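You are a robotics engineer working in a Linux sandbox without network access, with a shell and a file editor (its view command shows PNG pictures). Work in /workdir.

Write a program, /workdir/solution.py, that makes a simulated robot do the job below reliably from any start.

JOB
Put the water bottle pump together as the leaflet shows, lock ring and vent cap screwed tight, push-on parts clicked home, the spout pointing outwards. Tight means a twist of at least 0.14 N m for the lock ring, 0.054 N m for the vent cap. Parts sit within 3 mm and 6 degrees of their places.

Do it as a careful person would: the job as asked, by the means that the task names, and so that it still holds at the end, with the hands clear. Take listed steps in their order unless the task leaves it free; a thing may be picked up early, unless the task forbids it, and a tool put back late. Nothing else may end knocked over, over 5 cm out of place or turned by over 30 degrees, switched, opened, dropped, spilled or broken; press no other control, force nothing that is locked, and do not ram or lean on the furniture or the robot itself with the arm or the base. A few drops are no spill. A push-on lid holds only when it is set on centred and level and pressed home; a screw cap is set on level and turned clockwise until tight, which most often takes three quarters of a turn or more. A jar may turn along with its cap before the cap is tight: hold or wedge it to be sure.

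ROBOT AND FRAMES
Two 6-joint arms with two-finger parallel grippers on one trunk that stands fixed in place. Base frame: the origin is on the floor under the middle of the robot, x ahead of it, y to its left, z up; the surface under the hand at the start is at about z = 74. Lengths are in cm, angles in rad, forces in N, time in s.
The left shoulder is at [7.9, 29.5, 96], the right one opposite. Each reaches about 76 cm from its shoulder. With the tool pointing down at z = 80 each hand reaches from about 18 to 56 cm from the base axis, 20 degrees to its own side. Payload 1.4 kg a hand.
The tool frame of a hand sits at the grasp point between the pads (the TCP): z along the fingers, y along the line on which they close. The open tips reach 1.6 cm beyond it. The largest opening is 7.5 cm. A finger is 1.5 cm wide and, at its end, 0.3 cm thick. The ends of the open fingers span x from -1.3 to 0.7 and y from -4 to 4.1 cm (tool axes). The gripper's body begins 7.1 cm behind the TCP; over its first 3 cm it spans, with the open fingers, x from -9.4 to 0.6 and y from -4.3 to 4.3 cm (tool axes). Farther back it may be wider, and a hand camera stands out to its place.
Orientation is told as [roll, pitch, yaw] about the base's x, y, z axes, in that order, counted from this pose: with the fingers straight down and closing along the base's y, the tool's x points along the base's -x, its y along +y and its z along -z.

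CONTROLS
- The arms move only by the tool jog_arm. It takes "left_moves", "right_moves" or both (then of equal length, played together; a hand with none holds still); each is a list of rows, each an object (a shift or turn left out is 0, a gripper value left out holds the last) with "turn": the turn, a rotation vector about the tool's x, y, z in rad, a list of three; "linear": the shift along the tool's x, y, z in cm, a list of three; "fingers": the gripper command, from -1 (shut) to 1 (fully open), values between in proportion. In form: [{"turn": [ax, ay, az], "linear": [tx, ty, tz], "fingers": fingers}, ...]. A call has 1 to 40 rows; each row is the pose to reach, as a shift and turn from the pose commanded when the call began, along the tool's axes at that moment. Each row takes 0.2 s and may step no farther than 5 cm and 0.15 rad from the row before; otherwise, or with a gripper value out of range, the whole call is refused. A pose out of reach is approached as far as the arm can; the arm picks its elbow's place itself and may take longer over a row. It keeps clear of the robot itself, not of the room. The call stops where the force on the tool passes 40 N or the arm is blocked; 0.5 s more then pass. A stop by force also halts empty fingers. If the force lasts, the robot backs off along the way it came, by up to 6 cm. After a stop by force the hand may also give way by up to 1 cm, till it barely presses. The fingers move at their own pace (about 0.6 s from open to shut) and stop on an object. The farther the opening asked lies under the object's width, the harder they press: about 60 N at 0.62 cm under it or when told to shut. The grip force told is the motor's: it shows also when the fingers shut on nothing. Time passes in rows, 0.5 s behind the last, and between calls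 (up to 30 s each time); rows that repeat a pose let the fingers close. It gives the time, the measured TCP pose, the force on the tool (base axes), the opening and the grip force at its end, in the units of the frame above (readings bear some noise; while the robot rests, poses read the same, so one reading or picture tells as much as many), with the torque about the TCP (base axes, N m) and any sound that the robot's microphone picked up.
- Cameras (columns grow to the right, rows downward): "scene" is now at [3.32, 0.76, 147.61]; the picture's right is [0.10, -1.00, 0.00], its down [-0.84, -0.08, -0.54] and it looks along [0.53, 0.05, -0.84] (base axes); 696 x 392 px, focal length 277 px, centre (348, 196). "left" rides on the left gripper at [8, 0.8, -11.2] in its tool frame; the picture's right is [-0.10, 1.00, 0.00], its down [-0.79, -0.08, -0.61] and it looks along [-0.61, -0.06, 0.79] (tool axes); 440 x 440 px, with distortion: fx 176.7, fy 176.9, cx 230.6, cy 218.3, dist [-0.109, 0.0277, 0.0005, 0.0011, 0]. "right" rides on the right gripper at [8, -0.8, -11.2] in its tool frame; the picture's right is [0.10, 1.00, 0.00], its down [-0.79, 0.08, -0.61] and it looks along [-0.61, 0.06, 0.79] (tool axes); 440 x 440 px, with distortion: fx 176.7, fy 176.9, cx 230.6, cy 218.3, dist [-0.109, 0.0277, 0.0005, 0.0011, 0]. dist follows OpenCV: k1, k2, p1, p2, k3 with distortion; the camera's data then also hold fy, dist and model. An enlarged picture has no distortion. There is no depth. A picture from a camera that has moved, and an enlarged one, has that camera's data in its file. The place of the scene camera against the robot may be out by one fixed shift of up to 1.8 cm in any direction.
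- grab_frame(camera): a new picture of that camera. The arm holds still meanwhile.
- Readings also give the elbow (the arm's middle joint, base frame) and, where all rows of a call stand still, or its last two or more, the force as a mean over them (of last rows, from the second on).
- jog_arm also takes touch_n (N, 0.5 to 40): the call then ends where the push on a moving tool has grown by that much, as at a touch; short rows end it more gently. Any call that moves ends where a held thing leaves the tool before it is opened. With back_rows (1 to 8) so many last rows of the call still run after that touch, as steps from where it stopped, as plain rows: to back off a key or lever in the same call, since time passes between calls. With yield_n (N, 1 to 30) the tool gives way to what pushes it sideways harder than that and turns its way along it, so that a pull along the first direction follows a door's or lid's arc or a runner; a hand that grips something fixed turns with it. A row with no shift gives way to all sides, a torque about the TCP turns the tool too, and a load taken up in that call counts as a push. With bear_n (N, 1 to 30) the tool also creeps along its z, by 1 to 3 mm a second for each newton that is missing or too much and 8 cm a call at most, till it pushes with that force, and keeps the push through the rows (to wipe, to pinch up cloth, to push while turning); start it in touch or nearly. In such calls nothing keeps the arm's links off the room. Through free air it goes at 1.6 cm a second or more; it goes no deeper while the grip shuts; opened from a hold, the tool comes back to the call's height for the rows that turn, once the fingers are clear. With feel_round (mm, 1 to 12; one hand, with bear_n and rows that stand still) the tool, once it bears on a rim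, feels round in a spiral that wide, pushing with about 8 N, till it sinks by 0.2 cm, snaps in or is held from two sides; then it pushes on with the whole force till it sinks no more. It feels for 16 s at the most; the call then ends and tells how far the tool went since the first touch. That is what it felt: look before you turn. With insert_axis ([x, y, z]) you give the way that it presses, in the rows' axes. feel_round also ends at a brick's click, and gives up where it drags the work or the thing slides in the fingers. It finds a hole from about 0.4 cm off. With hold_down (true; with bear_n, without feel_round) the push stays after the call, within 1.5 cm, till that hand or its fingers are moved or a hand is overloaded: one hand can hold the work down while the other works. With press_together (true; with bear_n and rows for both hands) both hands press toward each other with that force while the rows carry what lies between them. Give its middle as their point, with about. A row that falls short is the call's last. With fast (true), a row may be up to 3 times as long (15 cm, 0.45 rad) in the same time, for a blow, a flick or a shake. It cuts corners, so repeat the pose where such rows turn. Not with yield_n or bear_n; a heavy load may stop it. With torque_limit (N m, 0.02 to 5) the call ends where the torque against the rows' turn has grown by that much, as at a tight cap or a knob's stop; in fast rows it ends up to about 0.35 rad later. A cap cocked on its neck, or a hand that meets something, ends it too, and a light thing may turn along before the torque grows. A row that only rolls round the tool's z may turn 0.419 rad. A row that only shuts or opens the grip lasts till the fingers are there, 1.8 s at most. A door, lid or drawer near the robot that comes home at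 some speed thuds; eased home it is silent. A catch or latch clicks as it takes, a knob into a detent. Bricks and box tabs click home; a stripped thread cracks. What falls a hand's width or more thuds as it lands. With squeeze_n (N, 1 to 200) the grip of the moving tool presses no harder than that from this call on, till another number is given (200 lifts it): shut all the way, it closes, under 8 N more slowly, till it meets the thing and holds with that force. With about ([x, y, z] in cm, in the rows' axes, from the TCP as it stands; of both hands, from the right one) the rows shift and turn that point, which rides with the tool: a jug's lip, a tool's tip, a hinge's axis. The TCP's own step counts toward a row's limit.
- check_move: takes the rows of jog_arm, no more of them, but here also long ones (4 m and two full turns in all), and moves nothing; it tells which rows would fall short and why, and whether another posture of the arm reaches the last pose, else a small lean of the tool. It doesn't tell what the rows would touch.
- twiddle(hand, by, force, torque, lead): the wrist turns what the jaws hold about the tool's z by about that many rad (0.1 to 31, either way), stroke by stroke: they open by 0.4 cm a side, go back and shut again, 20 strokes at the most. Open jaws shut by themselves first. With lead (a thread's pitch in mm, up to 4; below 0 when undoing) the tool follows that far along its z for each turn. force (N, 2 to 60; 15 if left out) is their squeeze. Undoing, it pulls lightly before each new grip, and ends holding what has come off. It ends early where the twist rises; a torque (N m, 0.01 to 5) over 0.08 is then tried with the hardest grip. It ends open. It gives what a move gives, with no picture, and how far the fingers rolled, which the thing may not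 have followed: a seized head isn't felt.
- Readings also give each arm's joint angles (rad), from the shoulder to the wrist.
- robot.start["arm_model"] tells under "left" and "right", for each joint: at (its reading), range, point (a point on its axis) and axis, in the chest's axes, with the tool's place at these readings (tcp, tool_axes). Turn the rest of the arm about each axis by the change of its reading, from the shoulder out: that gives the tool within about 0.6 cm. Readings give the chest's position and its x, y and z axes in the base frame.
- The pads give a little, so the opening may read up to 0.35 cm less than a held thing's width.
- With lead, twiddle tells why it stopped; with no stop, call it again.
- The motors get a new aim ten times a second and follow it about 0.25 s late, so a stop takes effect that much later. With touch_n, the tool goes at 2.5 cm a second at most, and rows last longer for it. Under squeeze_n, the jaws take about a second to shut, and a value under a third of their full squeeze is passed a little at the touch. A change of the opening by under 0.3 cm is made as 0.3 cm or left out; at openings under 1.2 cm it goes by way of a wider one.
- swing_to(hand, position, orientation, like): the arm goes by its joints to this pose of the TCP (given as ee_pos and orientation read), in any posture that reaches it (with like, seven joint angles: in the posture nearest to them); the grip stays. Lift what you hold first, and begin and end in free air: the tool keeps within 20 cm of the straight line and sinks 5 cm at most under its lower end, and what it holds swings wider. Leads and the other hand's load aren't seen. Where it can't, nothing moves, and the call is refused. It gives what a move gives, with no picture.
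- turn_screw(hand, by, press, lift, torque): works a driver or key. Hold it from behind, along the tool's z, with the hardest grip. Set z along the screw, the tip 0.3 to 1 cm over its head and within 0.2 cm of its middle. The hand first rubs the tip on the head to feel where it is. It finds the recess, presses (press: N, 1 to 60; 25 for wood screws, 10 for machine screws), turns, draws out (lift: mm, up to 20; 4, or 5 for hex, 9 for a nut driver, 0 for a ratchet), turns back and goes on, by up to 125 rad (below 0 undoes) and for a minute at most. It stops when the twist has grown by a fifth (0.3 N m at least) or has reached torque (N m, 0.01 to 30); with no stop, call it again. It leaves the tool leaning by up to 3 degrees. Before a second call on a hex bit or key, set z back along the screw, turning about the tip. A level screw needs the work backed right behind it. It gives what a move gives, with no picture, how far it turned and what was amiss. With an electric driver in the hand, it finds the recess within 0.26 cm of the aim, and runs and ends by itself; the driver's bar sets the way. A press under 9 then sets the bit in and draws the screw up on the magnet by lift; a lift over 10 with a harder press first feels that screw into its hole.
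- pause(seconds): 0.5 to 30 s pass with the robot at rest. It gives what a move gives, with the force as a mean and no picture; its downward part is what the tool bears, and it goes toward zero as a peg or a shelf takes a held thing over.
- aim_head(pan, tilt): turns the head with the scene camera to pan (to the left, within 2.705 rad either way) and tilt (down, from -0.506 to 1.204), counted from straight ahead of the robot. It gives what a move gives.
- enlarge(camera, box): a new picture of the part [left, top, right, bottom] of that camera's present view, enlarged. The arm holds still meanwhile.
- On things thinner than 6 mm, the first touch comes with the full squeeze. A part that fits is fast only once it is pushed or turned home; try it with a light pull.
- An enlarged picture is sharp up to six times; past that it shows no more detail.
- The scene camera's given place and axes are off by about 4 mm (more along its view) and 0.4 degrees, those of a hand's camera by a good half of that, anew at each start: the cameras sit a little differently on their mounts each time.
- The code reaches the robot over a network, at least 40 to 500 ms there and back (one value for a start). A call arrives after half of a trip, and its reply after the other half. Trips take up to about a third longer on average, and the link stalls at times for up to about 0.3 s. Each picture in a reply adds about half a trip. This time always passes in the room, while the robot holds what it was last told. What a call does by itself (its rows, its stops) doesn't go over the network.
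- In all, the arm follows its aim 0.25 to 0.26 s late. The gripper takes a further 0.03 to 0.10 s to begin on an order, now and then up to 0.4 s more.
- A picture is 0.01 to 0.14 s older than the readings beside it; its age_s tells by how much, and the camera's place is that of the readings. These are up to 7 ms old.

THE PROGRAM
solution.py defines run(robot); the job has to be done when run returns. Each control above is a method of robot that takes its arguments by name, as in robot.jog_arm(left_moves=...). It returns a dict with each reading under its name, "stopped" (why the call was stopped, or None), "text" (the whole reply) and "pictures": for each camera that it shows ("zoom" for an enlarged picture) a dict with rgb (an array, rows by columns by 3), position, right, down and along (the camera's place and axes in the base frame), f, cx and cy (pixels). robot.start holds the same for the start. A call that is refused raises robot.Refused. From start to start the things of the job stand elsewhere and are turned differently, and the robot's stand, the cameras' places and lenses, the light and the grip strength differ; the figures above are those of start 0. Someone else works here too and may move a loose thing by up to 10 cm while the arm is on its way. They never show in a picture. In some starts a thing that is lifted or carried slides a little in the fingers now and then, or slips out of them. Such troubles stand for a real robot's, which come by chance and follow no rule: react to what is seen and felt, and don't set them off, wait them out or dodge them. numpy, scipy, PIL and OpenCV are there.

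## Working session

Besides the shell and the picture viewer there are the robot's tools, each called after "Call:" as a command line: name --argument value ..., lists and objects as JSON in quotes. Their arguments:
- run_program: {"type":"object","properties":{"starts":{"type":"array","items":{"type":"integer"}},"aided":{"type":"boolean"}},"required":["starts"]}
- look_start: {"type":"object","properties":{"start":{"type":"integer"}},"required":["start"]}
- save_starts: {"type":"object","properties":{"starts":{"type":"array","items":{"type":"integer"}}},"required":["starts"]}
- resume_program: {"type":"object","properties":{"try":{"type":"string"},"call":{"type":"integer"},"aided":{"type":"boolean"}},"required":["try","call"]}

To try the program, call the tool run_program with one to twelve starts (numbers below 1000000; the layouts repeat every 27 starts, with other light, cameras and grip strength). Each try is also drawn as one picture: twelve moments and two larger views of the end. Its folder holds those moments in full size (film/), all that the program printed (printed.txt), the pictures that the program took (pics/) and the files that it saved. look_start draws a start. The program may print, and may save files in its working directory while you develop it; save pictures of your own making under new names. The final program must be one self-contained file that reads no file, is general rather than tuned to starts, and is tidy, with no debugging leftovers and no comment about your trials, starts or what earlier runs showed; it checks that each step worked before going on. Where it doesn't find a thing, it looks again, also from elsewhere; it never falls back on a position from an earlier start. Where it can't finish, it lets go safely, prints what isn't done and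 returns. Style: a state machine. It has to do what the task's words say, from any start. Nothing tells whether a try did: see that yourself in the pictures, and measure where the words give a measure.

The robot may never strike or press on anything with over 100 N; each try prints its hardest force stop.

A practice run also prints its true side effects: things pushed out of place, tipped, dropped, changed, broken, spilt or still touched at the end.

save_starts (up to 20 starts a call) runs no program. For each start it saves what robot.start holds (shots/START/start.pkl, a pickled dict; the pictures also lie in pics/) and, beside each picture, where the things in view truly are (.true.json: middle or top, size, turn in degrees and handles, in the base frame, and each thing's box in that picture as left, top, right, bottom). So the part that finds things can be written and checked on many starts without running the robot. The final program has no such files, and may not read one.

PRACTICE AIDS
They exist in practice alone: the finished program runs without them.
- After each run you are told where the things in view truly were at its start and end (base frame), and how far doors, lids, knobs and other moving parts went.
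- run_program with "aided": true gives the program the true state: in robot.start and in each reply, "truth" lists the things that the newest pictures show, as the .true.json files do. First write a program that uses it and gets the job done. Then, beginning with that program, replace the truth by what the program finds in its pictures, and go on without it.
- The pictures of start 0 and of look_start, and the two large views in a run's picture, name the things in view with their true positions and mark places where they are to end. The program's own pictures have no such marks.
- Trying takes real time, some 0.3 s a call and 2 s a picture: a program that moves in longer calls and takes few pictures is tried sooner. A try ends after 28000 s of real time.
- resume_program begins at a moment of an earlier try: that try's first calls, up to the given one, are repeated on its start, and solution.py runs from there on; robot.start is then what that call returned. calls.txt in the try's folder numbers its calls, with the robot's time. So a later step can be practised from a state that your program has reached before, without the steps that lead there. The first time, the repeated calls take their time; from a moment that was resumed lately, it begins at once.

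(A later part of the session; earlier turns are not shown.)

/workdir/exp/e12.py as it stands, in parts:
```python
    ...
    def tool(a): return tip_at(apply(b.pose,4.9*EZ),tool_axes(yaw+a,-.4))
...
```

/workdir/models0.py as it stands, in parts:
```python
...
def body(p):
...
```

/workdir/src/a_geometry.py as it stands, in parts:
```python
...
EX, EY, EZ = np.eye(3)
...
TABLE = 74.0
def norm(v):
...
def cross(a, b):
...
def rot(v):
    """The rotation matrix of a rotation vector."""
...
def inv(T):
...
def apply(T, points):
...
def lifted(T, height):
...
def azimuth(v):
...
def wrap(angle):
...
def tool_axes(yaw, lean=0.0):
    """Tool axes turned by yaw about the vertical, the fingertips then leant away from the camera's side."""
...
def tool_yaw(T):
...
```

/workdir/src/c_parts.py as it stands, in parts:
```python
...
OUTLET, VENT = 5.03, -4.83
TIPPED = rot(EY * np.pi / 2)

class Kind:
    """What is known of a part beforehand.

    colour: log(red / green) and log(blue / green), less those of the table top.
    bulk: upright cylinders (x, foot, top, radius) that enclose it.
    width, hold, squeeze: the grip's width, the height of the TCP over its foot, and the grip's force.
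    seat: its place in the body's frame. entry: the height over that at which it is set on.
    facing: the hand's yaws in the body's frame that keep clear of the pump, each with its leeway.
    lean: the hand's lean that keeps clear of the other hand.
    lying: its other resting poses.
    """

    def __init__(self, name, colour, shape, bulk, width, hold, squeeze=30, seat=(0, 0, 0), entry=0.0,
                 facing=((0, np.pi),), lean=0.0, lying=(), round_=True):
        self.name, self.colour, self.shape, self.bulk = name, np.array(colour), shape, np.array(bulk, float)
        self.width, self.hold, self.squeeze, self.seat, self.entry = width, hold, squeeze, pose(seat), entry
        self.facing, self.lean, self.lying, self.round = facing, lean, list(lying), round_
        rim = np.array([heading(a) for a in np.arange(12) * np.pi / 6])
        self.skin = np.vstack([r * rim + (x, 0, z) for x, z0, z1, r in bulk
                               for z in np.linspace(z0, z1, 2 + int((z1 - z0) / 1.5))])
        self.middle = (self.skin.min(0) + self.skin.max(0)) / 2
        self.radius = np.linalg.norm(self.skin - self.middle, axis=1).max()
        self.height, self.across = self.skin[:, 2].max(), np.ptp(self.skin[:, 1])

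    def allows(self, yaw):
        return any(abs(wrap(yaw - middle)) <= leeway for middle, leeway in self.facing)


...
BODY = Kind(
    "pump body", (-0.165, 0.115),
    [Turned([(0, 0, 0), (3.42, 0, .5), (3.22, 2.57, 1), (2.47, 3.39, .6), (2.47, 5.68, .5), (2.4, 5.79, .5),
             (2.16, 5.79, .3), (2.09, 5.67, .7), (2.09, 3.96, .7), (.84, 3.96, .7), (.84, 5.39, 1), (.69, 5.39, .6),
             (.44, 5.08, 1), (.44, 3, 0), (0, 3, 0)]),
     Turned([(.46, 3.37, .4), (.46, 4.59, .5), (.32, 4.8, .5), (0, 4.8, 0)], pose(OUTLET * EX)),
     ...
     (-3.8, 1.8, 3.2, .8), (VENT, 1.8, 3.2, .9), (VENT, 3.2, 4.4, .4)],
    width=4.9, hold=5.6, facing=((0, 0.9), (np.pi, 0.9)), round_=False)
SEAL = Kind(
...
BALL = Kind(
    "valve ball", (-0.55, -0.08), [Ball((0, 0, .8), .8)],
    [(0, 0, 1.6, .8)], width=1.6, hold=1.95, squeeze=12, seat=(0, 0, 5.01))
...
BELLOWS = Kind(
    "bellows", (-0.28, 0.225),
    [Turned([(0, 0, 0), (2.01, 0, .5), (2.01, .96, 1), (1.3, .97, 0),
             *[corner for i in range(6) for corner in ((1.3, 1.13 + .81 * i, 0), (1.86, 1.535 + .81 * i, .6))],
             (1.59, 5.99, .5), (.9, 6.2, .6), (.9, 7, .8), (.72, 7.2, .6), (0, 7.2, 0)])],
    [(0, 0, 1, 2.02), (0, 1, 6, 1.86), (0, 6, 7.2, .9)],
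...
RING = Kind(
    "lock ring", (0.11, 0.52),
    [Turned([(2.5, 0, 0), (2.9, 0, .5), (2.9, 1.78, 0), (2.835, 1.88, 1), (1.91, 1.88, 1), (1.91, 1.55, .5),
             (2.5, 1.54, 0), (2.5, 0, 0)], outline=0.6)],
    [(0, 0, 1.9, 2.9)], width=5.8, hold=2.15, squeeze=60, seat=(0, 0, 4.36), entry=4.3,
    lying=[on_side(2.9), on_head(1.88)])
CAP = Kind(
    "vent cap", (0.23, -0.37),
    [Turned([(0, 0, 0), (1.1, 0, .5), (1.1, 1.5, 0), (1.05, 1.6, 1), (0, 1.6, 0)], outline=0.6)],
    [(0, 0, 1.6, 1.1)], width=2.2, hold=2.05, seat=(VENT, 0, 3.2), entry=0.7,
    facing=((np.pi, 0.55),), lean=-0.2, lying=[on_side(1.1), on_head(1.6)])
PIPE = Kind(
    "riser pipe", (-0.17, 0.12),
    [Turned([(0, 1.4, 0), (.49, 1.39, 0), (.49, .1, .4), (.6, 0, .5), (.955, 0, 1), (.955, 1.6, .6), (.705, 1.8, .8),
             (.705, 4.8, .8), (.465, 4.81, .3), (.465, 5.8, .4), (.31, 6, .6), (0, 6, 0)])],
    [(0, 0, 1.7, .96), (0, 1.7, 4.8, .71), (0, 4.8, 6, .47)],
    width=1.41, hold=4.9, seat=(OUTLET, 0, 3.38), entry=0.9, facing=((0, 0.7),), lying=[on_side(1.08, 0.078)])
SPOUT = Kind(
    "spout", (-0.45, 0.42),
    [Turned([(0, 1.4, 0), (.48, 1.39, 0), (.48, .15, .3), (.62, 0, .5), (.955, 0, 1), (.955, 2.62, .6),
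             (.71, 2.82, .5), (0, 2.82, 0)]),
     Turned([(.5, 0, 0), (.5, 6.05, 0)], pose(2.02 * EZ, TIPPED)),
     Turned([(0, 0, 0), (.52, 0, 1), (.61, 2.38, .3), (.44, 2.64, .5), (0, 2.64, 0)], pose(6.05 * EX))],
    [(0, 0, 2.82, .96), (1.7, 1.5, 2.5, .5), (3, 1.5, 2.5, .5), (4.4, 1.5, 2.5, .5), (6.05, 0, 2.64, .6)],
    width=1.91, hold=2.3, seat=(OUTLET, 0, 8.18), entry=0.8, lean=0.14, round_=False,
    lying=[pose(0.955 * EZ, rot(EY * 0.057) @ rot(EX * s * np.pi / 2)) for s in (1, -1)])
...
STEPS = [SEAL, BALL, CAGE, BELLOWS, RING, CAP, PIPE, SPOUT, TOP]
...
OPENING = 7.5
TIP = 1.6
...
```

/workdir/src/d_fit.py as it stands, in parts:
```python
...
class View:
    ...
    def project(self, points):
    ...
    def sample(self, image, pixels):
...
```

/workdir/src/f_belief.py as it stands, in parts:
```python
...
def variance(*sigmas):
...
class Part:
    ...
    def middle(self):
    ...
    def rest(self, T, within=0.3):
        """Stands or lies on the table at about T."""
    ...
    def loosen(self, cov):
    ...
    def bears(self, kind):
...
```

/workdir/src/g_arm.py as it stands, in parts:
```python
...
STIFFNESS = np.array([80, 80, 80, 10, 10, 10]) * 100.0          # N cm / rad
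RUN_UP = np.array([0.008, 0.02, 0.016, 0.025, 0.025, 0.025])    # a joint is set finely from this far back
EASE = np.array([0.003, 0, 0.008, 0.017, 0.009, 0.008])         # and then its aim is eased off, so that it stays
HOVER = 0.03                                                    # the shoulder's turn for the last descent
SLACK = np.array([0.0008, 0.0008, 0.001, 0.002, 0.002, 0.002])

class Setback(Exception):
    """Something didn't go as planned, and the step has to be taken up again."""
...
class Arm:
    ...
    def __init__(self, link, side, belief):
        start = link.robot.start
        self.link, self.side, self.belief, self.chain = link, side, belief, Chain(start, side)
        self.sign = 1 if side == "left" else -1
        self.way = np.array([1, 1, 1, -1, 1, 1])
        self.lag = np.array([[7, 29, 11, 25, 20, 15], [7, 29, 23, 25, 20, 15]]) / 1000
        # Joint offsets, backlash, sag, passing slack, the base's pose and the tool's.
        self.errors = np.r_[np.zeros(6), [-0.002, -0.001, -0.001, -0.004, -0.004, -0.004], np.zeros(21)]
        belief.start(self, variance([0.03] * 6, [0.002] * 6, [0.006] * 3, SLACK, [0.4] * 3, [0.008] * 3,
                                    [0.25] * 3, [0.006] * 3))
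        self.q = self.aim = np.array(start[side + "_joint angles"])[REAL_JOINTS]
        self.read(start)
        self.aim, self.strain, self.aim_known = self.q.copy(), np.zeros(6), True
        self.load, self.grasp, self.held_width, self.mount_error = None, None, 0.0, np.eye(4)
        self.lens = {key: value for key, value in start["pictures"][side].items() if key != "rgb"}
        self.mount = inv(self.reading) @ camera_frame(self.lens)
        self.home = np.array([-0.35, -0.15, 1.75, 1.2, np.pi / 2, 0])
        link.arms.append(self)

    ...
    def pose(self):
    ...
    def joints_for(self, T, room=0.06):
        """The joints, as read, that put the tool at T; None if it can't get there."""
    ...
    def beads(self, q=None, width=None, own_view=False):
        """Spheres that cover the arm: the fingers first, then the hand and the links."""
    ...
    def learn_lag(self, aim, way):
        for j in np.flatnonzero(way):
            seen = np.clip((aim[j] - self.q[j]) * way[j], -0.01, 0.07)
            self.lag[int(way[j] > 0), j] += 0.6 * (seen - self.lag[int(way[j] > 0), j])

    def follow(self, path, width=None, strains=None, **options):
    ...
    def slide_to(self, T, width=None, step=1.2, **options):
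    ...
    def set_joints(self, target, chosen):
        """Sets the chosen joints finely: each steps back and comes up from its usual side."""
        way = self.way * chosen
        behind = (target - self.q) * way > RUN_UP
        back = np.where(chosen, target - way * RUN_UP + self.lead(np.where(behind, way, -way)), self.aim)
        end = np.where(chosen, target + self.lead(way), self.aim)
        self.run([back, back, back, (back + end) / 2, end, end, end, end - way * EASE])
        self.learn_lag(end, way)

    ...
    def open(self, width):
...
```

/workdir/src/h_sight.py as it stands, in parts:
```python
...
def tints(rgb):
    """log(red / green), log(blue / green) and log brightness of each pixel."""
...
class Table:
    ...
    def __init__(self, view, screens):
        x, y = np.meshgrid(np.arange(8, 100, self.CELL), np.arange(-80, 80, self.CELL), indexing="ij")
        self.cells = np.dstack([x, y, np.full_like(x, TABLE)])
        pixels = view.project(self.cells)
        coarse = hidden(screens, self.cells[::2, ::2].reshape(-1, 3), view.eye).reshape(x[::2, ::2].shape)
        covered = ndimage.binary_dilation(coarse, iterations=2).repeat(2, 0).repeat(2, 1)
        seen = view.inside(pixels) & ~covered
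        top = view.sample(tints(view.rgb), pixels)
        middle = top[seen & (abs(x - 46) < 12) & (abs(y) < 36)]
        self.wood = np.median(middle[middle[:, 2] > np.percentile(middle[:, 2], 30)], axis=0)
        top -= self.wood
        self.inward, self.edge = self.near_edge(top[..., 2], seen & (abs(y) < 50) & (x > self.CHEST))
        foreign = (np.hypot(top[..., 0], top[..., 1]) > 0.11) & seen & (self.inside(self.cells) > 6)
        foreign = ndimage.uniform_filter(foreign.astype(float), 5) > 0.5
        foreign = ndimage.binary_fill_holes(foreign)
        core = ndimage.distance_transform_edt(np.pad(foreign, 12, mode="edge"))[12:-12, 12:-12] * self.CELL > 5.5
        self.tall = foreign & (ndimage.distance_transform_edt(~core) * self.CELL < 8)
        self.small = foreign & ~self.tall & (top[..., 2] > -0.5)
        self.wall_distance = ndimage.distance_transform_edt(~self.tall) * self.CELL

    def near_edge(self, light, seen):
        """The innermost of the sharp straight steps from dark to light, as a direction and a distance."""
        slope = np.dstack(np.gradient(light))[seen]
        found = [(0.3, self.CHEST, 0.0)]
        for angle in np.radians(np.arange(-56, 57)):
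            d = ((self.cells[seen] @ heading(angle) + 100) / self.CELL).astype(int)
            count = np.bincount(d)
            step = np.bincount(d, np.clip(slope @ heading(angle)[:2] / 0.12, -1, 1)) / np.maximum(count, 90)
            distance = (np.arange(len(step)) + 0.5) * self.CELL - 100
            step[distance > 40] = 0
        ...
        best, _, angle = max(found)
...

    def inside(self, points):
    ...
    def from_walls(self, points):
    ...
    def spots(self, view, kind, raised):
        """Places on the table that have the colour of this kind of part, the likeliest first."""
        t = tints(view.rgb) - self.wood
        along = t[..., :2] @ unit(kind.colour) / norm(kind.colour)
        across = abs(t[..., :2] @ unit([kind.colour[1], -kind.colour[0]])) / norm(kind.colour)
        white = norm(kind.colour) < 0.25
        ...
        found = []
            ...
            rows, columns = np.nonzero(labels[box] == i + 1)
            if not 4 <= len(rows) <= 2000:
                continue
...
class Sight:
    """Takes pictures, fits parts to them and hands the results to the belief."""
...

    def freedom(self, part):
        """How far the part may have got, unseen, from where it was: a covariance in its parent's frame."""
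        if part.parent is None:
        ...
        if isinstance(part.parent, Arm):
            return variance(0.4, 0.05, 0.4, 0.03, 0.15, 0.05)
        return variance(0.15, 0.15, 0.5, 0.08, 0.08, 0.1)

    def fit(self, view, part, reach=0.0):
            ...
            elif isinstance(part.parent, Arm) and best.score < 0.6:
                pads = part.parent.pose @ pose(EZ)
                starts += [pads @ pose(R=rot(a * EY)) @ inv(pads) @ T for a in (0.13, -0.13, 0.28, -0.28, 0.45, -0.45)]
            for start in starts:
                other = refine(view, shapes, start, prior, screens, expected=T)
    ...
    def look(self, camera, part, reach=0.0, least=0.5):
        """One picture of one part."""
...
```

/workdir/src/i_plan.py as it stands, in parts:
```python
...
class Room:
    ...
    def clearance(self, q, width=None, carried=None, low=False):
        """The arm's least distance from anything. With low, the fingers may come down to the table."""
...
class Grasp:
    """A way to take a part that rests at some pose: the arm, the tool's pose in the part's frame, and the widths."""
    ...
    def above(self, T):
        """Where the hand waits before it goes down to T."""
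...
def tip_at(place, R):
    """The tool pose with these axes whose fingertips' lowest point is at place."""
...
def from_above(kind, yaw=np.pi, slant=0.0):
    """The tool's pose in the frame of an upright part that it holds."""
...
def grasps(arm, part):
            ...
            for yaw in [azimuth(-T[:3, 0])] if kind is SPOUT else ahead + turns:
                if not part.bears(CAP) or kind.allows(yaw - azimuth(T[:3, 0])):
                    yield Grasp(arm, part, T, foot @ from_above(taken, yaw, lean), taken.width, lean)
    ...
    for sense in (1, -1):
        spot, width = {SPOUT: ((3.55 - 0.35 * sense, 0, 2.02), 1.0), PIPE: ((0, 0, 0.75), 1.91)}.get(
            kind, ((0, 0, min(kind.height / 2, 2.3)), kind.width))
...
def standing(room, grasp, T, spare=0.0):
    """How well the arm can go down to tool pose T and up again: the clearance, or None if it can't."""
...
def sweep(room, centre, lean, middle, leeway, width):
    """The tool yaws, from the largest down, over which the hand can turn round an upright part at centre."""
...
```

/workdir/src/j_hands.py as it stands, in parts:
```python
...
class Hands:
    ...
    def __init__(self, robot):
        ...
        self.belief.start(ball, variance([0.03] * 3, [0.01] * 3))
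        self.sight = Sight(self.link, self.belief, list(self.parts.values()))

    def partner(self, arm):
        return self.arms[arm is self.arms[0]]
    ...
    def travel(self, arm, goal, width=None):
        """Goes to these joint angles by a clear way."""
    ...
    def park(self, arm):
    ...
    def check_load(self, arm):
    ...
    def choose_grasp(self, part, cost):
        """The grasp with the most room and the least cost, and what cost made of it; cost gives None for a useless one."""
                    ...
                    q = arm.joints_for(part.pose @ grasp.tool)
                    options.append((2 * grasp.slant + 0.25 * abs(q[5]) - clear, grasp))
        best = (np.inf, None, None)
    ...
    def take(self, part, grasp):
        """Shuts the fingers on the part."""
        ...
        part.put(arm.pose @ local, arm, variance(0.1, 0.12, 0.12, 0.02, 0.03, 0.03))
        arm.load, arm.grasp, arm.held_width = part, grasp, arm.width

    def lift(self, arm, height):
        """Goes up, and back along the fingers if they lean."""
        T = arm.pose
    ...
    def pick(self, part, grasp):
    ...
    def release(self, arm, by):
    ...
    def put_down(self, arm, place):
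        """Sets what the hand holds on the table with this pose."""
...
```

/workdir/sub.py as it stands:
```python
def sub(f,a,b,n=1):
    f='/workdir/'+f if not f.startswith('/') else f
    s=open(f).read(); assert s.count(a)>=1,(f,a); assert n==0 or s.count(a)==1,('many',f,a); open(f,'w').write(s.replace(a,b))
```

```bash
cd /workdir; cat src/d_fit.py; sed -n 1,161p src/b_shapes.py | grep -nE "^class |^def |    def " ; cat lib.py | head -40
```

```text
# ---------------------------------------------------------------- fitting shapes to pictures

def camera_frame(picture):
    axes = np.array([picture["right"], picture["down"], picture["along"]], float).T
    return pose(picture["position"], Rotation.from_matrix(axes).as_matrix())


class View:
    """An undistorted picture with its camera."""

    def __init__(self, picture):
        self.frame = self.told = camera_frame(picture)
        self.f, self.centre = float(picture["f"]), np.array([picture["cx"], picture["cy"]], float) - 0.5
        self.rgb = np.ascontiguousarray(picture["rgb"])
        self.size = np.array(self.rgb.shape[1::-1])
        r, g, b = cv2.split(cv2.GaussianBlur(self.rgb.astype(np.float32), (0, 0), 0.8))
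        self.planes = cv2.merge([(r + g + b) / 3, 1.2 * (r - g), 1.2 * (b - g)])

    @property
    def eye(self):
        return self.frame[:3, 3]

    def project(self, points):
        c = apply(inv(self.frame), points)
        return self.centre + self.f * c[..., :2] / np.maximum(c[..., 2:], 1e-3)

    def ray(self, pixel):
        return self.frame[:3, :3] @ unit(np.r_[(np.asarray(pixel) - self.centre) / self.f, 1])

    def on_plane(self, pixel, z):
        d = self.ray(pixel)
        return self.eye + d * (z - self.eye[2]) / min(d[2], -1e-3)

    def inside(self, pixels, margin=2):
        return ((pixels > margin) & (pixels < self.size - 1 - margin)).all(-1)

    def sample(self, image, pixels):
        return cv2.remap(image, pixels.astype(np.float32), None, cv2.INTER_LINEAR, borderMode=cv2.BORDER_REPLICATE)


class Outline:
    """The visible edges of some things in a view, and how they move with the first thing's pose."""

    def __init__(self, view, things, screens=(), spacing=5.0):
        origin = things[0][1][:3, 3]
        step = spacing * norm(view.eye - origin) / view.f
        rows = []
        for shape, T in things:
            e = np.vstack([piece.edges(apply(inv(T), view.eye), step) for piece in shape])
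            R = T[:3, :3]
            rows.append(np.c_[apply(T, e[:, :3]), e[:, 3:6] @ R.T, e[:, 6:9] @ R.T, e[:, 9]])
        e = np.vstack(rows)
        e = e[view.inside(view.project(e[:, :3]))]
        e = e[~hidden([*things, *screens], e[:, :3] + 0.025 * e[:, 6:9], view.eye)]
        self.points, self.weight = e[:, :3], e[:, 9]
        self.pixels = view.project(self.points)
        t = view.project(self.points + 0.01 * e[:, 3:6]) - self.pixels
        self.along = t / np.maximum(np.linalg.norm(t, axis=1, keepdims=True), 1e-9)
        self.across = np.c_[self.along[:, 1], -self.along[:, 0]]
        depth = apply(inv(view.frame), self.points)[:, 2:]
        g = np.c_[view.f * self.across, -((self.pixels - view.centre) * self.across).sum(1)] / depth
        g = g @ view.frame[:3, :3].T
        self.jacobian = np.c_[g, np.cross(self.points - origin, g)]

    def find_edges(self, view, reach, keep=5):
        """For each point, the offsets across the outline of the clearest edges, and their clearness."""
        s = np.arange(-reach - 2, reach + 3)
        line = self.pixels[:, None] + s[None, :, None] * self.across[:, None]
        profile = sum(view.sample(view.planes, line + k * self.along[:, None]) for k in (-1.5, 0, 1.5)) / 3
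        g = np.linalg.norm(profile[:, 2:] - profile[:, :-2], axis=2) / 2
        left, mid, right = g[:, :-2], g[:, 1:-1], g[:, 2:]
        contrast = mid / (0.02 * profile[:, 2:-2, 0] + 1.2)
        clear = np.where((mid > left) & (mid >= right), contrast ** 2 / (1 + contrast ** 2), 0)
        clear *= np.sqrt(mid / (ndimage.maximum_filter1d(g, 9, axis=1)[:, 1:-1] + 1e-6))
        offset = s[2:-2] + 0.5 * (right - left) / np.maximum(2 * mid - left - right, 1e-6)
        best = np.argsort(-clear, axis=1)[:, :keep]
        return np.take_along_axis(np.clip(offset, -reach, reach), best, 1), np.take_along_axis(clear, best, 1)


class Fit:
    """A fitted pose, the share of the outline that lies on edges, and the pose's information matrix."""

    def __init__(self, T, score, count, info):
        self.T, self.score, self.count, self.info = T, score, count, info


def spread(shift, tilt, turn=None, axis=EZ):
    """The information matrix of a pose known to within a shift, a tilt of the axis and a turn about it."""
    info = np.zeros((6, 6))
    info[:3, :3] = np.diag(np.ones(3) / np.square(shift))
    along = np.outer(axis, axis)
    info[3:, 3:] = (np.eye(3) - along) / tilt ** 2 + along / (tilt if turn is None else turn) ** 2
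    return info


def refine(view, things, T, prior, screens=(), blurs=(5, 2.5, 1.3, 0.9), expected=None):
    """Fits things, given as (shape, pose in the first one's frame), to the picture's edges from pose T."""
    expected = T if expected is None else expected
    fit = Fit(T, 0.0, 0, np.zeros((6, 6)))
    for blur in blurs:
        line = Outline(view, [(shape, T @ at) for shape, at in things], screens)
        if len(line.points) < 10:
            return Fit(T, 0.0, 0, np.zeros((6, 6)))
        offset, clear = line.find_edges(view, int(2.5 * blur) + 2)
        J, d, off = line.jacobian, np.zeros(6), gap(T, expected)
        for sigma in blur * np.array([1.2, 1, 1, 0.8, 0.8, 0.7, 0.7]):
            miss = offset - (J @ d)[:, None]
            p = clear * np.exp(-0.5 * (miss / sigma) ** 2)
            total = p.sum(1) + 1e-9
            w = line.weight * total / (total + 0.25) / (4 * sigma ** 2)
            info = J.T @ (w[:, None] * J)
            d += np.linalg.solve(info + prior, J.T @ (w * (p * miss).sum(1) / total) - prior @ (off + d))
        T = nudged(T, d)
        near = (clear * np.exp(-0.5 * ((offset - (J @ d)[:, None]) / 1.2) ** 2)).max(1)
        fit = Fit(T, float(near @ line.weight / line.weight.sum()), len(near), info)
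    return fit


def slide(view, things, T, reach, screens=(), count=3):
    """The poses within reach of T, across the line of sight, at which the outline meets most edges."""
    line = Outline(view, [(shape, T @ at) for shape, at in things], screens)
    if len(line.points) < 10:
        return []
    if not hasattr(view, "directed"):
        small = cv2.GaussianBlur(view.planes, (0, 0), 1.0)
        gx, gy = (cv2.Sobel(small, cv2.CV_32F, *o, ksize=1) / 2 for o in ((1, 0), (0, 1)))
        level = (0.02 * small[..., 0] + 1.2) ** 2
        xx, xy, yy = ((a * b).sum(2) / level for a, b in ((gx, gx), (gx, gy), (gy, gy)))
        view.directed = [cv2.GaussianBlur(m / (1 + xx + yy), (0, 0), 1.5)[::2, ::2] for m in (xx - yy, 2 * xy)]
    depth = apply(inv(view.frame), T[:3, 3])[2]
    n = int(np.clip(reach * view.f / depth / 2, 2, 100))
    a, b = (np.pad(m, n) for m in view.directed)
    total = np.zeros((2 * n + 1, 2 * n + 1), np.float32)
    for (u, v), (nx, ny), w in zip((line.pixels / 2).round().astype(int), line.across, line.weight):
        window = np.s_[v:v + 2 * n + 1, u:u + 2 * n + 1]
        total += w * (nx * nx - ny * ny) * a[window] + w * 2 * nx * ny * b[window]
    peaks = np.argwhere(total == ndimage.maximum_filter(total, 7))
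    peaks = peaks[np.argsort(-total[tuple(peaks.T)])][:count]
    return [nudged(T, np.r_[view.frame[:3, :2] @ (2.0 * (p[::-1] - n)) * depth / view.f, 0, 0, 0]) for p in peaks]

4:class Turned:
8:    def __init__(self, profile, frame=None, outline=1.0, solid=True):
19:    def edges(self, eye, step):
44:    def hides(self, points, eye):
68:class Hull:
71:    def __init__(self, corners):
74:    def edges(self, eye, step):
77:    def hides(self, points, eye):
87:class Wire:
90:    def __init__(self, points):
93:    def edges(self, eye, step):
101:    def hides(self, points, eye):
105:class Ball:
106:    def __init__(self, centre, radius):
109:    def edges(self, eye, step):
117:    def hides(self, points, eye):
123:class Beads:
126:    def __init__(self, beads):
129:    def hides(self, points, eye):
136:def rod(a, b, radius):
142:def rounded_bar(x0, x1, half, z0, z1, radius):
152:def hidden(things, points, eye):
import glob,pickle,sys,os,json
for _f in sorted(glob.glob('/workdir/src/*.py')):
    exec(compile(open(_f).read(),_f,'exec'))
np.set_printoptions(precision=3,suppress=True,linewidth=200)
def draw(view,things,screens=(),sc=2,flip=True,crop=False,gain=1.0,col=(0,255,0),base=None):
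    im=cv2.resize(view.rgb[:,:,::-1],None,fx=sc,fy=sc,interpolation=cv2.INTER_CUBIC)
    if gain!=1: im=(255*(im/255.)**(1/gain)).astype(np.uint8)
    groups=things if things and isinstance(things[0],list) else [things]
    pts=[]
    for g,c in zip(groups,[col,(255,255,0),(0,0,255),(255,0,255)]):
        if not g: continue
        L=Outline(view,g,screens)
        for u in L.pixels:
            cv2.circle(im,tuple(((u+.5)*sc*16-8).round().astype(int).tolist()),14,c,-1,cv2.LINE_AA,4); pts.append((u+.5)*sc)
    if crop and pts:
        pts=np.array(pts); c=(pts.min(0)+pts.max(0))/2; w=(pts.max(0)-pts.min(0)).max()/2+15
        M=np.array([[1,0,w-c[0]],[0,1,w-c[1]]])*crop/(2*w); im=cv2.warpAffine(im,M,(crop,crop),flags=cv2.INTER_AREA)
    return np.ascontiguousarray(im[::-1,::-1] if flip else im)
def sheet(ims,cols,fn,labels=None):
    h=max(i.shape[0] for i in ims); w=max(i.shape[1] for i in ims)
    M=np.zeros((h*((len(ims)+cols-1)//cols),w*cols,3),np.uint8)
    for k,i in enumerate(ims):
        i=i.copy()
        if labels: cv2.putText(i,str(labels[k]),(4,16),0,.55,(0,255,255),1,cv2.LINE_AA)
        M[k//cols*h:k//cols*h+i.shape[0],k%cols*w:k%cols*w+i.shape[1]]=i
    cv2.imwrite(fn,M)
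def load_view(path):
    v,side,name,T0,T,members,arms=pickle.load(open(path,'rb'))
    view=View.__new__(View); view.__dict__.update(v)
    r,g,b=cv2.split(cv2.GaussianBlur(view.rgb.astype(np.float32),(0,0),0.8)); view.planes=cv2.merge([(r+g+b)/3,1.2*(r-g),1.2*(b-g)])
    screens=[]
    for A,w in arms: screens+=[(FINGER_HULLS[s],A@pose(s*w/2*EY)) for s in (-1,1)]
    view.side,view.name,view.T0,view.T,view.members,view.arms,view.screens=side,name,T0,T,members,arms,screens
    return view
KINDS={k.name:k for k in (BODY,DISH,*STEPS)}
```

```bash
cd /workdir; cp -r src tmp/src_w4; python - <<'E'
from sub import sub
# parts
f='src/c_parts.py'
sub(f,"""    lean: the hand's lean that keeps clear of the other hand.
""","""    brace: the end of the pump (1 outlet, -1 vent) that the other hand holds meanwhile; lean keeps clear of that hand.
    thread: how far it sinks while it is screwed on.
""")
sub(f,"facing=((0, np.pi),), lean=0.0, lying=(), round_=True):","facing=((0, np.pi),), brace=0, lean=0.0, thread=0.0, lying=(), round_=True):")
sub(f,"""        self.facing, self.lean, self.lying, self.round = facing, lean, list(lying), round_
""","""        self.facing, self.brace, self.lean, self.thread = facing, brace, lean, thread
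        self.lying, self.round = list(lying), round_
""")
sub(f,"facing=((0, 0.9), (np.pi, 0.9)), round_=False)","facing=((0, 0.3), (np.pi, 0.3)), round_=False)")
sub(f,"""entry=4.3,
    lying=""","""entry=4.3,
    brace=1, thread=0.9, lying=""")
sub(f,"lean=-0.2, lying","brace=1, lean=-0.2, thread=0.4, lying")
sub(f,"entry=0.9, facing=((0, 0.7),), lying=","entry=0.9, facing=((0, 0.7),), brace=-1,\n    lying=")
sub(f,"entry=0.8, lean=0.14,","entry=0.8, brace=-1, lean=0.14,")
# arm
f='src/g_arm.py'
sub(f,"RUN_UP = np.array([0.008, 0.02, 0.016,","RUN_UP = np.array([0.008, 0.04, 0.018,")
sub(f,"""SLACK = np""","""LAG = np.array([[7, 29, 11, 25, 20, 15], [7, 29, 23, 25, 20, 15]]) / 1000      # going back, going forward
SLACK = np""")
sub(f,"self.lag = np.array([[7, 29, 11, 25, 20, 15], [7, 29, 23, 25, 20, 15]]) / 1000","self.lag = LAG.copy()")
sub(f,"""            seen = np.clip((aim[j] - self.q[j]) * way[j], -0.01, 0.07)
            self.lag[int(way[j] > 0), j] += 0.6 * (seen - self.lag[int(way[j] > 0), j])
""","""            at = int(way[j] > 0), j
            self.lag[at] += 0.6 * (np.clip((aim[j] - self.q[j]) * way[j], 0, 2 * LAG[at]) - self.lag[at])
""")
sub(f,"""        behind = (target - self.q) * way > RUN_UP
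        back = np.where(chosen, target - way * RUN_UP + self.lead(np.where(behind, way, -way)), self.aim)
""","""        behind = (target - self.q) * way > np.minimum(RUN_UP, 0.025)
        back = np.where(behind, self.q + self.lead(way), target - way * RUN_UP + self.lead(-way))
        back = np.where(chosen, back, self.aim)
""")
# sight
f='src/h_sight.py'
sub(f,"""    def freedom(self, part):
""","""    def hinges(self, part):
        \"\"\"The lines (point, direction), in the hand's frame, about which a held part may swing or roll.\"\"\"
        by_tube = part.kind is SPOUT and part.parent.held_width < 1.4
        return [(EZ, EY)] + [(apply(part.local, TUBE), part.local[:3, 0])] * by_tube

    def freedom(self, part):
""")
sub(f,"""            return variance(0.4, 0.05, 0.4, 0.03, 0.15, 0.05)
""","""            swings = [np.r_[cross(axis, part.local[:3, 3] - point), axis] for point, axis in self.hinges(part)]
            return variance(0.3, 0.05, 0.3, 0.03, 0.05, 0.05) + sum(0.04 * np.outer(s, s) for s in swings)
""")
sub(f,"""                pads = part.parent.pose @ pose(EZ)
                starts += [pads @ pose(R=rot(a * EY)) @ inv(pads) @ T for a in (0.13, -0.13, 0.28, -0.28, 0.45, -0.45)]
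""","""                for point, axis in self.hinges(part):
                    pivot = part.parent.pose @ pose(point)
                    starts += [pivot @ pose(R=rot(sign * angle * axis)) @ inv(pivot) @ T
                               for angle in (0.13, 0.28, 0.45) for sign in (1, -1)]
""")
sub('src/c_parts.py',"TIPPED = rot","TUBE = 2.02 * EZ        # where the spout's tube meets its axis\nTIPPED = rot")
sub('src/c_parts.py',"pose(2.02 * EZ, TIPPED)","pose(TUBE, TIPPED)")
sub(f,"""        middle = top[seen & (abs(x - 46) < 12) & (abs(y) < 36)]
        self.wood = np.median(middle[middle[:, 2] > np.percentile(middle[:, 2], 30)], axis=0)
        top -= self.wood
""","""        self.middle = self.cells[seen & (abs(x - 46) < 12) & (abs(y) < 36)]
        top -= self.wood(view)
""")
sub(f,"""    def near_edge(self, light, seen):""","""    def wood(self, view):
        \"\"\"The tint that the table top has in a picture.\"\"\"
        pixels = view.project(self.middle[None, ::3])
        top = view.sample(tints(view.rgb), pixels)[view.inside(pixels)]
        return np.median(top[top[:, 2] >= np.percentile(top[:, 2], 30)], axis=0)

    def near_edge(self, light, seen):""")
sub(f,"t = tints(view.rgb) - self.wood\n","t = tints(view.rgb) - self.wood(view)\n")
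sub(f,"if not 4 <= len(rows) <= 2000:","if not 4 <= len(rows) <= 4000:")
# plan
f='src/i_plan.py'
sub(f,"not part.bears(CAP) or kind.allows","not part.bears(PIPE) or kind.allows")
sub(f,"{SPOUT: ((3.55 - 0.35 * sense, 0, 2.02), 1.0),","{SPOUT: (TUBE + (3.55 - 0.35 * sense) * EX, 1.0),")
# hands
f='src/j_hands.py'
sub(f,"""        self.sight = Sight(self.link, self.belief, list(self.parts.values()))
""","""        self.sight = Sight(self.link, self.belief, list(self.parts.values()))
        self.chance, self.whim = np.random.default_rng(0), 0.0      # after setbacks, other grasps get their turn
""")
sub(f,"options.append((2 * grasp.slant + 0.25 * abs(q[5]) - clear, grasp))","options.append((2 * grasp.slant + 0.25 * abs(q[5]) - clear + self.whim * self.chance.random(), grasp))")
sub(f,"""        arm.load, arm.grasp, arm.held_width = part, grasp, arm.width
""","""        arm.load, arm.grasp, arm.held_width = part, grasp, arm.width
        if not part.upright:
            part.loosen(self.sight.freedom(part))
""")
E
cat > src/k_bench.py <<'E'


# ---------------------------------------------------------------- arranging things
# The pump is light. For screwing, and for work on one of its arms, the other hand holds it by an arm.

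RING_LEAN = -0.4        # the hand that turns the lock ring leans away from the holding one


class Bench(Hands):
    """Decides where things are put, and gets a part into the hand that fits it."""

    def free_spots(self, part):
        """Places on the table, each with its distance from the nearest other thing, edge or wall."""
        table = self.sight.table
        spots = np.array([(x, y, TABLE) for x in np.arange(22, 62, 2.0) for y in np.arange(-40, 41, 2.0)])
        columns = self.room(self.arms[0], [part]).columns
        clear = (cdist(spots[:, :2], columns[:, :2]) - columns[:, 2]).min(1, initial=20.0)
        return spots, np.min([clear, table.inside(spots) - 1, table.from_walls(spots) - 3], axis=0)

    def staging(self, part, taker):
        """Free places (cost, spot), the best first, from which that arm can take the part easily."""
        spots, clear = self.free_spots(part)
        clear -= part.kind.radius
        reach = np.linalg.norm((spots - taker.chain.points[0])[:, :2], axis=1)
        pump = 20.0 if part is self.body or not self.body.known else np.linalg.norm(spots - self.body.middle, axis=1)
        cost = np.maximum(abs(reach - 37) - 5, 0) / 4 + np.maximum(5 - clear, 0) + np.maximum(19 - pump, 0) / 3
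        usable = np.flatnonzero((clear > 1.5) & (reach > 25) & (reach < 49) & (pump > 9))
        return [(cost[i], spots[i]) for i in usable[np.argsort(cost[usable])]]

    def placing(self, grasp, part, places):
        """The cost and pose of the best place (cost, spot, turn or None) at which the grasp can set the part down."""
        arm, T = grasp.arm, grasp.rest
        room, best, tried = self.room(arm, [part], alone=True), (np.inf, None), 0
        for cost, spot, given in places:
            if cost >= best[0] or tried > 12:
                break
            ahead = azimuth(spot - arm.chain.points[0]) - tool_yaw(T @ grasp.tool)
            for turn in [ahead + t for t in (0, 0.6, -0.6, 1.2, -1.2)] if given is None else [given]:
                R = rot(turn * EZ)
                place = pose(spot + R @ (T[:3, 3] - (*apply(T, part.kind.middle)[:2], TABLE)), R @ T[:3, :3])
                if arm.joints_for(grasp.above(place @ grasp.tool), 0.08) is not None:
                    tried += 1
                    clear = standing(room, grasp, place @ grasp.tool)
                    if clear is not None and cost + 2.5 - clear < best[0]:
                        best = (cost + 2.5 - clear, place)
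        return None if best[1] is None else best

    def move(self, part, places):
        """Carries a part to one of these places. Tells if there was a way."""
        grasp, place = self.choose_grasp(part, lambda grasp: self.placing(grasp, part, places))
        if grasp is not None:
            self.pick(part, grasp)
            self.put_down(grasp.arm, place)
        return grasp is not None

    # ------------------------------------------------------------ where the pump has to stand

    def room_then(self, arm, kind):
        """The arm's room by the time that this kind of part is fitted."""
        return self.room(arm, [self.parts[k] for k in (BODY, *STEPS[:STEPS.index(kind) + 1])], alone=True)

    def holding(self, helper, kind, at):
        """The grasp by which the helper holds the pump, standing at that pose, for work on this kind of part."""
        T = tip_at(4.6 * kind.brace * EX, tool_axes(np.pi * (kind.brace > 0), 0.76))
        return Grasp(helper, self.body, at, at @ T, 1.76 if kind.brace > 0 else CAP.width)

    def work_room(self, worker, kind, at, screwing=False):
        """The worker's room with the pump at that pose; None if it has to be held and can't be."""
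        room = self.room_then(worker, kind)
        if kind.brace and (screwing or kind is not RING):
            grasp = self.holding(self.partner(worker), kind, at)
            q = grasp.arm.joints_for(at @ grasp.tool)
            if q is None:
                return None
            room.other = grasp.arm.beads(q, grasp.opening)
        return room

    def approaches(self, room, kind, tool, at, spare=0.0):
        """The cost and the part's seated pose for each way in which the arm, holding it so, can fit it."""
        for turn in np.arange(24) * np.pi / 12 if kind.round else [0]:
            place = kind.seat @ pose(R=rot(turn * EZ))
            if kind.allows(tool_yaw(place @ tool)):
                down, up = (room.arm.joints_for(lifted(at @ place, h) @ tool, 0.1 + spare) for h in (0, kind.entry + 4.5))
                if down is not None and up is not None:
                    clear = min(2.5, *(room.clearance(q, kind.width + 1.5) for q in (down, up)))
                    if clear > 0.5 + 5 * spare:
                        yield 2.5 - clear + 0.5 * abs(down[5]) + 3 * abs(down[4] - np.pi / 2), place

    def turning(self, worker, kind, at):
        """The worker's grasp in the middle of a stroke on the ring or cap, its lean and the strokes' yaws."""
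        room, lean = self.work_room(worker, kind, at, screwing=True), RING_LEAN if kind is RING else kind.lean
        centre, yaw = apply(at @ kind.seat, (kind.hold - TIP) * EZ), azimuth(-at[:3, 0])
        yaws = [] if room is None else sweep(room, centre, lean, yaw, 0.55, min(kind.width + 1.8, OPENING))
        T = tip_at(centre + kind.thread * EZ, tool_axes(np.mean(yaws) if len(yaws) else yaw, lean))
        return Grasp(worker, self.body, at, T, kind.width), lean, yaws

    def can_work(self, worker, kind, at, spare=0.0):
        """Whether that arm can do this step with the pump standing at that pose."""
        if kind.brace:
            grasp, around = self.holding(self.partner(worker), kind, at), self.room_then(self.partner(worker), kind)
            around.columns[:, 2] += 8 * spare
            if standing(around, grasp, at @ grasp.tool, spare) is None:
                return False
        if kind.thread:
            grasp, _, yaws = self.turning(worker, kind, at)
            if len(yaws) < 6 + 25 * spare or worker.joints_for(grasp.above(at @ grasp.tool), 0.05 + spare) is None:
                return False
        return any(self.approaches(self.work_room(worker, kind, at), kind, from_above(kind), at, spare))

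    def stations(self, kinds, spare):
        """Places (cost, spot, turn) for the pump at which one arm can do all these steps."""
        spots, clear = self.free_spots(self.body)
        options, found, now = [], [], azimuth(self.body.pose[:3, 0])
        brace = sum(kind.brace for kind in kinds)
        for worker in self.arms:
            own, other = ((spots - arm.chain.points[0])[:, :2] for arm in (worker, self.partner(worker)))
            near, far = np.linalg.norm(own, axis=1), np.linalg.norm(other, axis=1)
            cost = np.maximum(11 - clear, 0) / 2 + np.maximum(abs(near - 38) - 4, 0) / 3
            cost += np.maximum(abs(far - 50) - 6, 0) / 3 if brace else np.maximum(far - 44, 0) / 10
            for i in np.flatnonzero((clear > 4.5) & (near > 25) & (near < 50) & (far < 68 if brace else True)):
                yaw = azimuth(other[i]) + np.pi * (brace > 0)
                options += [(cost[i] + abs(t), worker, spots[i], yaw + t)
                            for t in (np.arange(-1.2, 1.3, 0.3) if brace else [now - yaw])]
        columns = self.room(self.arms[0], [self.body]).columns
        for cost, worker, spot, yaw in sorted(options, key=lambda option: option[0])[:2500]:
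            at = pose(spot, rot(yaw * EZ))
            ends = apply(at, [OUTLET * EX, VENT * EX]) if brace else [spot]
            if (cdist(np.array(ends)[:, :2], columns[:, :2]) - columns[:, 2]).min(initial=9) > (2.5 if brace else 7.5):
                if all(self.can_work(worker, kind, at, spare) for kind in kinds[::-1]):
                    found.append((cost, apply(at, BODY.middle * (1, 1, 0)), yaw - now if brace else None))
            if len(found) >= 30:
                break
        return found

    def station(self, kind):
        """The arms that can do this step. If there is none, it moves the pump instead, for the steps to come too."""
        ahead = STEPS[STEPS.index(kind):STEPS.index(CAP) + 1] or STEPS[STEPS.index(kind):]
        needed = 2 if kind is BELLOWS else 1        # the pump isn't carried while the bellows is loose
        workers = [arm for arm in self.arms if all(self.can_work(arm, k, self.body.pose) for k in ahead[:needed])]
        if workers:
            return workers
        halfway = []
        for count, spare in [(n, 0.1) for n in range(len(ahead), needed - 1, -1)] + [(needed, 0.04)]:
            places = self.stations(ahead[:count], spare)
            if places and self.move(self.body, places):
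                return []
            halfway += [(cost, spot, wrap(turn) * share) for cost, spot, turn in places[:8] if turn is not None
                        for share in (0.5, 0.5 - np.pi / max(abs(wrap(turn)), 1))]
        nearer = [(cost, spot, None) for arm in self.arms for cost, spot in self.staging(self.body, arm)
                  if norm(spot - self.body.middle) > 8]
        if not any(self.move(self.body, sorted(way, key=lambda place: place[0])) for way in (halfway, nearer)):
            raise Setback("no place for the pump")
        return []

    # ------------------------------------------------------------ bringing a part

    def meeting(self, giver, part, tool):
        """The cost, the part's upright pose in the air and the taker's grasp for handing the part over."""
        kind, taker, best = part.kind, self.partner(giver), (np.inf, None, None)
        if tool[0 if kind is SPOUT else 2, 0] > -0.7:       # the giver's fingers must widen away from the taker's
            return None
        hand = from_above(kind) if kind is SPOUT else from_above(kind, azimuth(tool[:3, 2]))
        own, rooms = [giver.chain.points[0], taker.chain.points[0]], [self.room(a, [part], True) for a in (giver, taker)]
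        for z, x, y in [(z, x, y) for z in (84, 88, 91) for x in (36, 42, 31) for y in (6, 13, 0)]:
            spot = np.array([x, taker.sign * y, z])
            for lead in (0, 0.35, -0.35, 0.7, -0.7):
                T = pose(spot, rot((azimuth(spot - own[0]) + lead - azimuth(tool[:3, 2])) * EZ))
                grasp = Grasp(taker, part, pose(TABLE * EZ), pose(TABLE * EZ) @ hand, kind.width)
                q, back = (giver.joints_for(T @ tool @ pose(-d * EZ), 0.15) for d in (0, 5))
                if q is not None and back is not None:
                    clear = min(rooms[0].clearance(j, 4.0, apply(inv(tool), kind.skin)) for j in (q, back))
                    if clear > 2 and standing(rooms[1], grasp, T @ hand, 0.06) is not None:
                        cost = (z - 84) / 5 + abs(lead) + 0.5 * abs(taker.joints_for(T @ hand)[5])
                        best = min(best, (cost, T, grasp), key=lambda b: b[0])
            if best[0] < 1.2 + (z - 84) / 5:
                break
        return None if best[1] is None else (best[0], best[1:])

    def hand_over(self, giver):
        """Turns what the hand holds upright, and lets the other hand take it from above."""
        part = giver.load
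        self.sight.look(giver, part)
        plan = self.meeting(giver, part, inv(part.local))
        if plan is None:
            raise Setback(f"the {part.kind.name} can't be handed over as it is held")
        T, grasp = plan[1]
        self.travel(giver, giver.joints_for(T @ inv(part.local)))
        if not self.sight.look(giver, part) | self.sight.look(self.sight.head, part):
            raise Setback(f"the {part.kind.name} can't be seen in the hand")
        self.take(part, grasp)
        self.release(giver, 1.6)
        giver.slide_to(giver.pose @ pose(-5 * EZ))
        self.check_load(grasp.arm)
        self.park(giver)

    def fetch(self, part, workers):
        """Gets the part into the hand of one of these arms, which it returns, or else brings it nearer."""
        kind, at = part.kind, self.body.pose
        rooms = {arm: self.work_room(arm, kind, at) for arm in workers}

        def fitting(grasp):
            if grasp.arm in workers and grasp.slant < (1.0 if kind is BALL else 0.25):
                return min(self.approaches(rooms[grasp.arm], kind, grasp.tool, at), key=lambda a: a[0], default=None)
            return None

        def passing(grasp):
            return self.meeting(grasp.arm, part, grasp.tool) if self.partner(grasp.arm) in workers else None

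        grasp, _ = self.choose_grasp(part, fitting if part.upright else passing)
        if grasp is not None:
            self.pick(part, grasp)
            if grasp.rest[2, 2] > 0.9:
                return grasp.arm
            self.hand_over(grasp.arm)
            return self.partner(grasp.arm)
        places = []
        for arm in workers if part.upright else map(self.partner, workers):
            axis = azimuth(part.pose[:3, 0 if kind is SPOUT else 2]) + np.pi * (kind is SPOUT and part.upright)
            for cost, spot in self.staging(part, arm)[:60]:
                ahead = azimuth(spot - arm.chain.points[0])
                places += [(cost, spot, None)] if kind.round and part.upright else [
                    (cost + abs(t) / 2, spot, ahead + t - axis) for t in (0, 0.7, -0.7, 1.3, -1.3)]
        if not self.move(part, sorted(places, key=lambda place: place[0])):
            raise Setback(f"no way to bring the {kind.name}")
        return None
E
```

```text
(no output)
```

```bash
cd /workdir; python - <<'E'
import pickle,numpy as np
np.set_printoptions(precision=0,suppress=True,linewidth=200)
for run,ns in (('026_start0',range(640,733,6)),('027_start0',range(736,751,6)),('028_start0',[754])):
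  R=pickle.load(open('runs/%s/rec.pkl'%run,'rb'))
  for n,name,k,r,arms in R:
    if n in ns:
        aim,q,T=arms[0]; print(n,'lag',(aim-q)*1000,r['left_ft_torque'],r['left_ft_force'],r['left_width'],r['left_grip_force'])
  if run[:3]=='026':
    for n,name,k,r,arms in R[:7]: aim,q,T=arms[0]; print('   ',n,r['time_s'],'lag',(aim-q)*1000,r['left_ft_torque'],r['left_width'])
E
```

```text
640 lag [  8.  41. -16.   4.  28. -32.] [-0.08, 0.0, 0.09] [-12.4, 4.9, 2.8] 2.13 17.8
646 lag [  9.  37. -12.   0.  31. -33.] [-0.06, -0.03, 0.08] [-10.8, 3.7, 4.0] 2.13 16.3
652 lag [  8.  46. -25.  15.  33. -32.] [-0.13, -0.02, 0.08] [-12.0, 5.5, 3.3] 2.1 16.7
658 lag [  9.  39. -10.   2.  32. -33.] [0.04, 0.01, 0.05] [-11.4, 3.6, 3.0] 2.1 17.5
664 lag [  7.  41. -19.  10.  31. -28.] [0.06, 0.22, 0.13] [-9.9, 3.7, 2.7] 2.1 17.2
670 lag [  8.  39. -13.   2.  30. -33.] [-0.02, -0.04, 0.05] [-11.1, 4.8, 3.2] 2.1 17.0
676 lag [  9.  38. -12.   2.  30. -34.] [-0.04, 0.11, 0.06] [-8.3, 3.2, 3.8] 2.1 17.0
682 lag [  9.  35.  -9.  -4.  31. -31.] [-0.04, 0.02, 0.08] [-11.4, 5.0, 2.5] 2.1 15.8
688 lag [  9.  36. -12.  -0.  32. -33.] [-0.06, 0.0, 0.1] [-11.9, 4.8, 3.4] 2.1 16.7
694 lag [  8.  35. -11.  -2.  30. -31.] [-0.09, -0.09, 0.09] [-12.1, 4.4, 3.1] 2.13 17.0
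700 lag [  8.  45. -27.  16.  27. -35.] [-0.11, -0.03, 0.11] [-12.0, 3.7, 2.9] 2.13 16.5
706 lag [  8.  36. -12.   0.  30. -31.] [-0.08, -0.03, 0.11] [-11.3, 3.8, 2.8] 2.13 18.2
712 lag [ 10.  40. -17.   7.  32. -33.] [-0.02, 0.0, 0.1] [-10.8, 4.9, 3.3] 2.13 17.1
718 lag [  8.  43. -21.   8.  28. -35.] [-0.1, -0.02, 0.12] [-11.8, 5.7, 3.3] 2.13 17.1
724 lag [  8.  40. -13.   2.  30. -34.] [-0.06, -0.08, 0.08] [-12.4, 4.6, 3.5] 2.13 16.5
730 lag [  7.  42. -19.   8.  30. -25.] [-0.04, 0.08, 0.1] [-12.0, 4.2, 2.9] 2.1 17.0
    638 806.0 lag [ -5. -35.  16. -33. -17.  35.] [0.11, 0.09, -0.07] 3.29
    639 808.0 lag [ -5. -36.  14. -29. -16.  18.] [0.07, 0.05, -0.06] 2.13
    640 811.1 lag [  8.  41. -16.   4.  28. -32.] [-0.08, 0.0, 0.09] 2.13
    641 812.3 lag [ 3. -0.  7. -4.  2.  9.] [0.05, 0.1, -0.08] 2.13
    642 813.5 lag [ 1. -1.  7. -5.  3. 10.] [0.02, 0.05, -0.09] 3.43
    644 816.6 lag [ -4. -39.  19. -34. -16.  38.] [0.07, 0.1, -0.07] 3.43
    645 818.7 lag [ -4. -37.  16. -30. -14.  16.] [0.12, 0.1, -0.06] 2.13
736 lag [  8.  39. -17.   4.  31. -35.] [-0.03, 0.0, 0.14] [-12.5, 4.4, 2.8] 2.1 17.8
742 lag [ 10.  44. -22.  16.  25. -48.] [-0.09, -0.07, 0.24] [-10.9, 5.2, 2.4] 2.13 20.4
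748 lag [ 13.  34.  -5.   1.  29. -47.] [-0.09, -0.04, 0.24] [-11.8, 5.0, 2.6] 2.13 19.7
754 lag [ 16.  39. -12.   5.  34. -61.] [-0.09, -0.07, 0.4] [-11.6, 4.9, 2.9] 2.1 35.1
```

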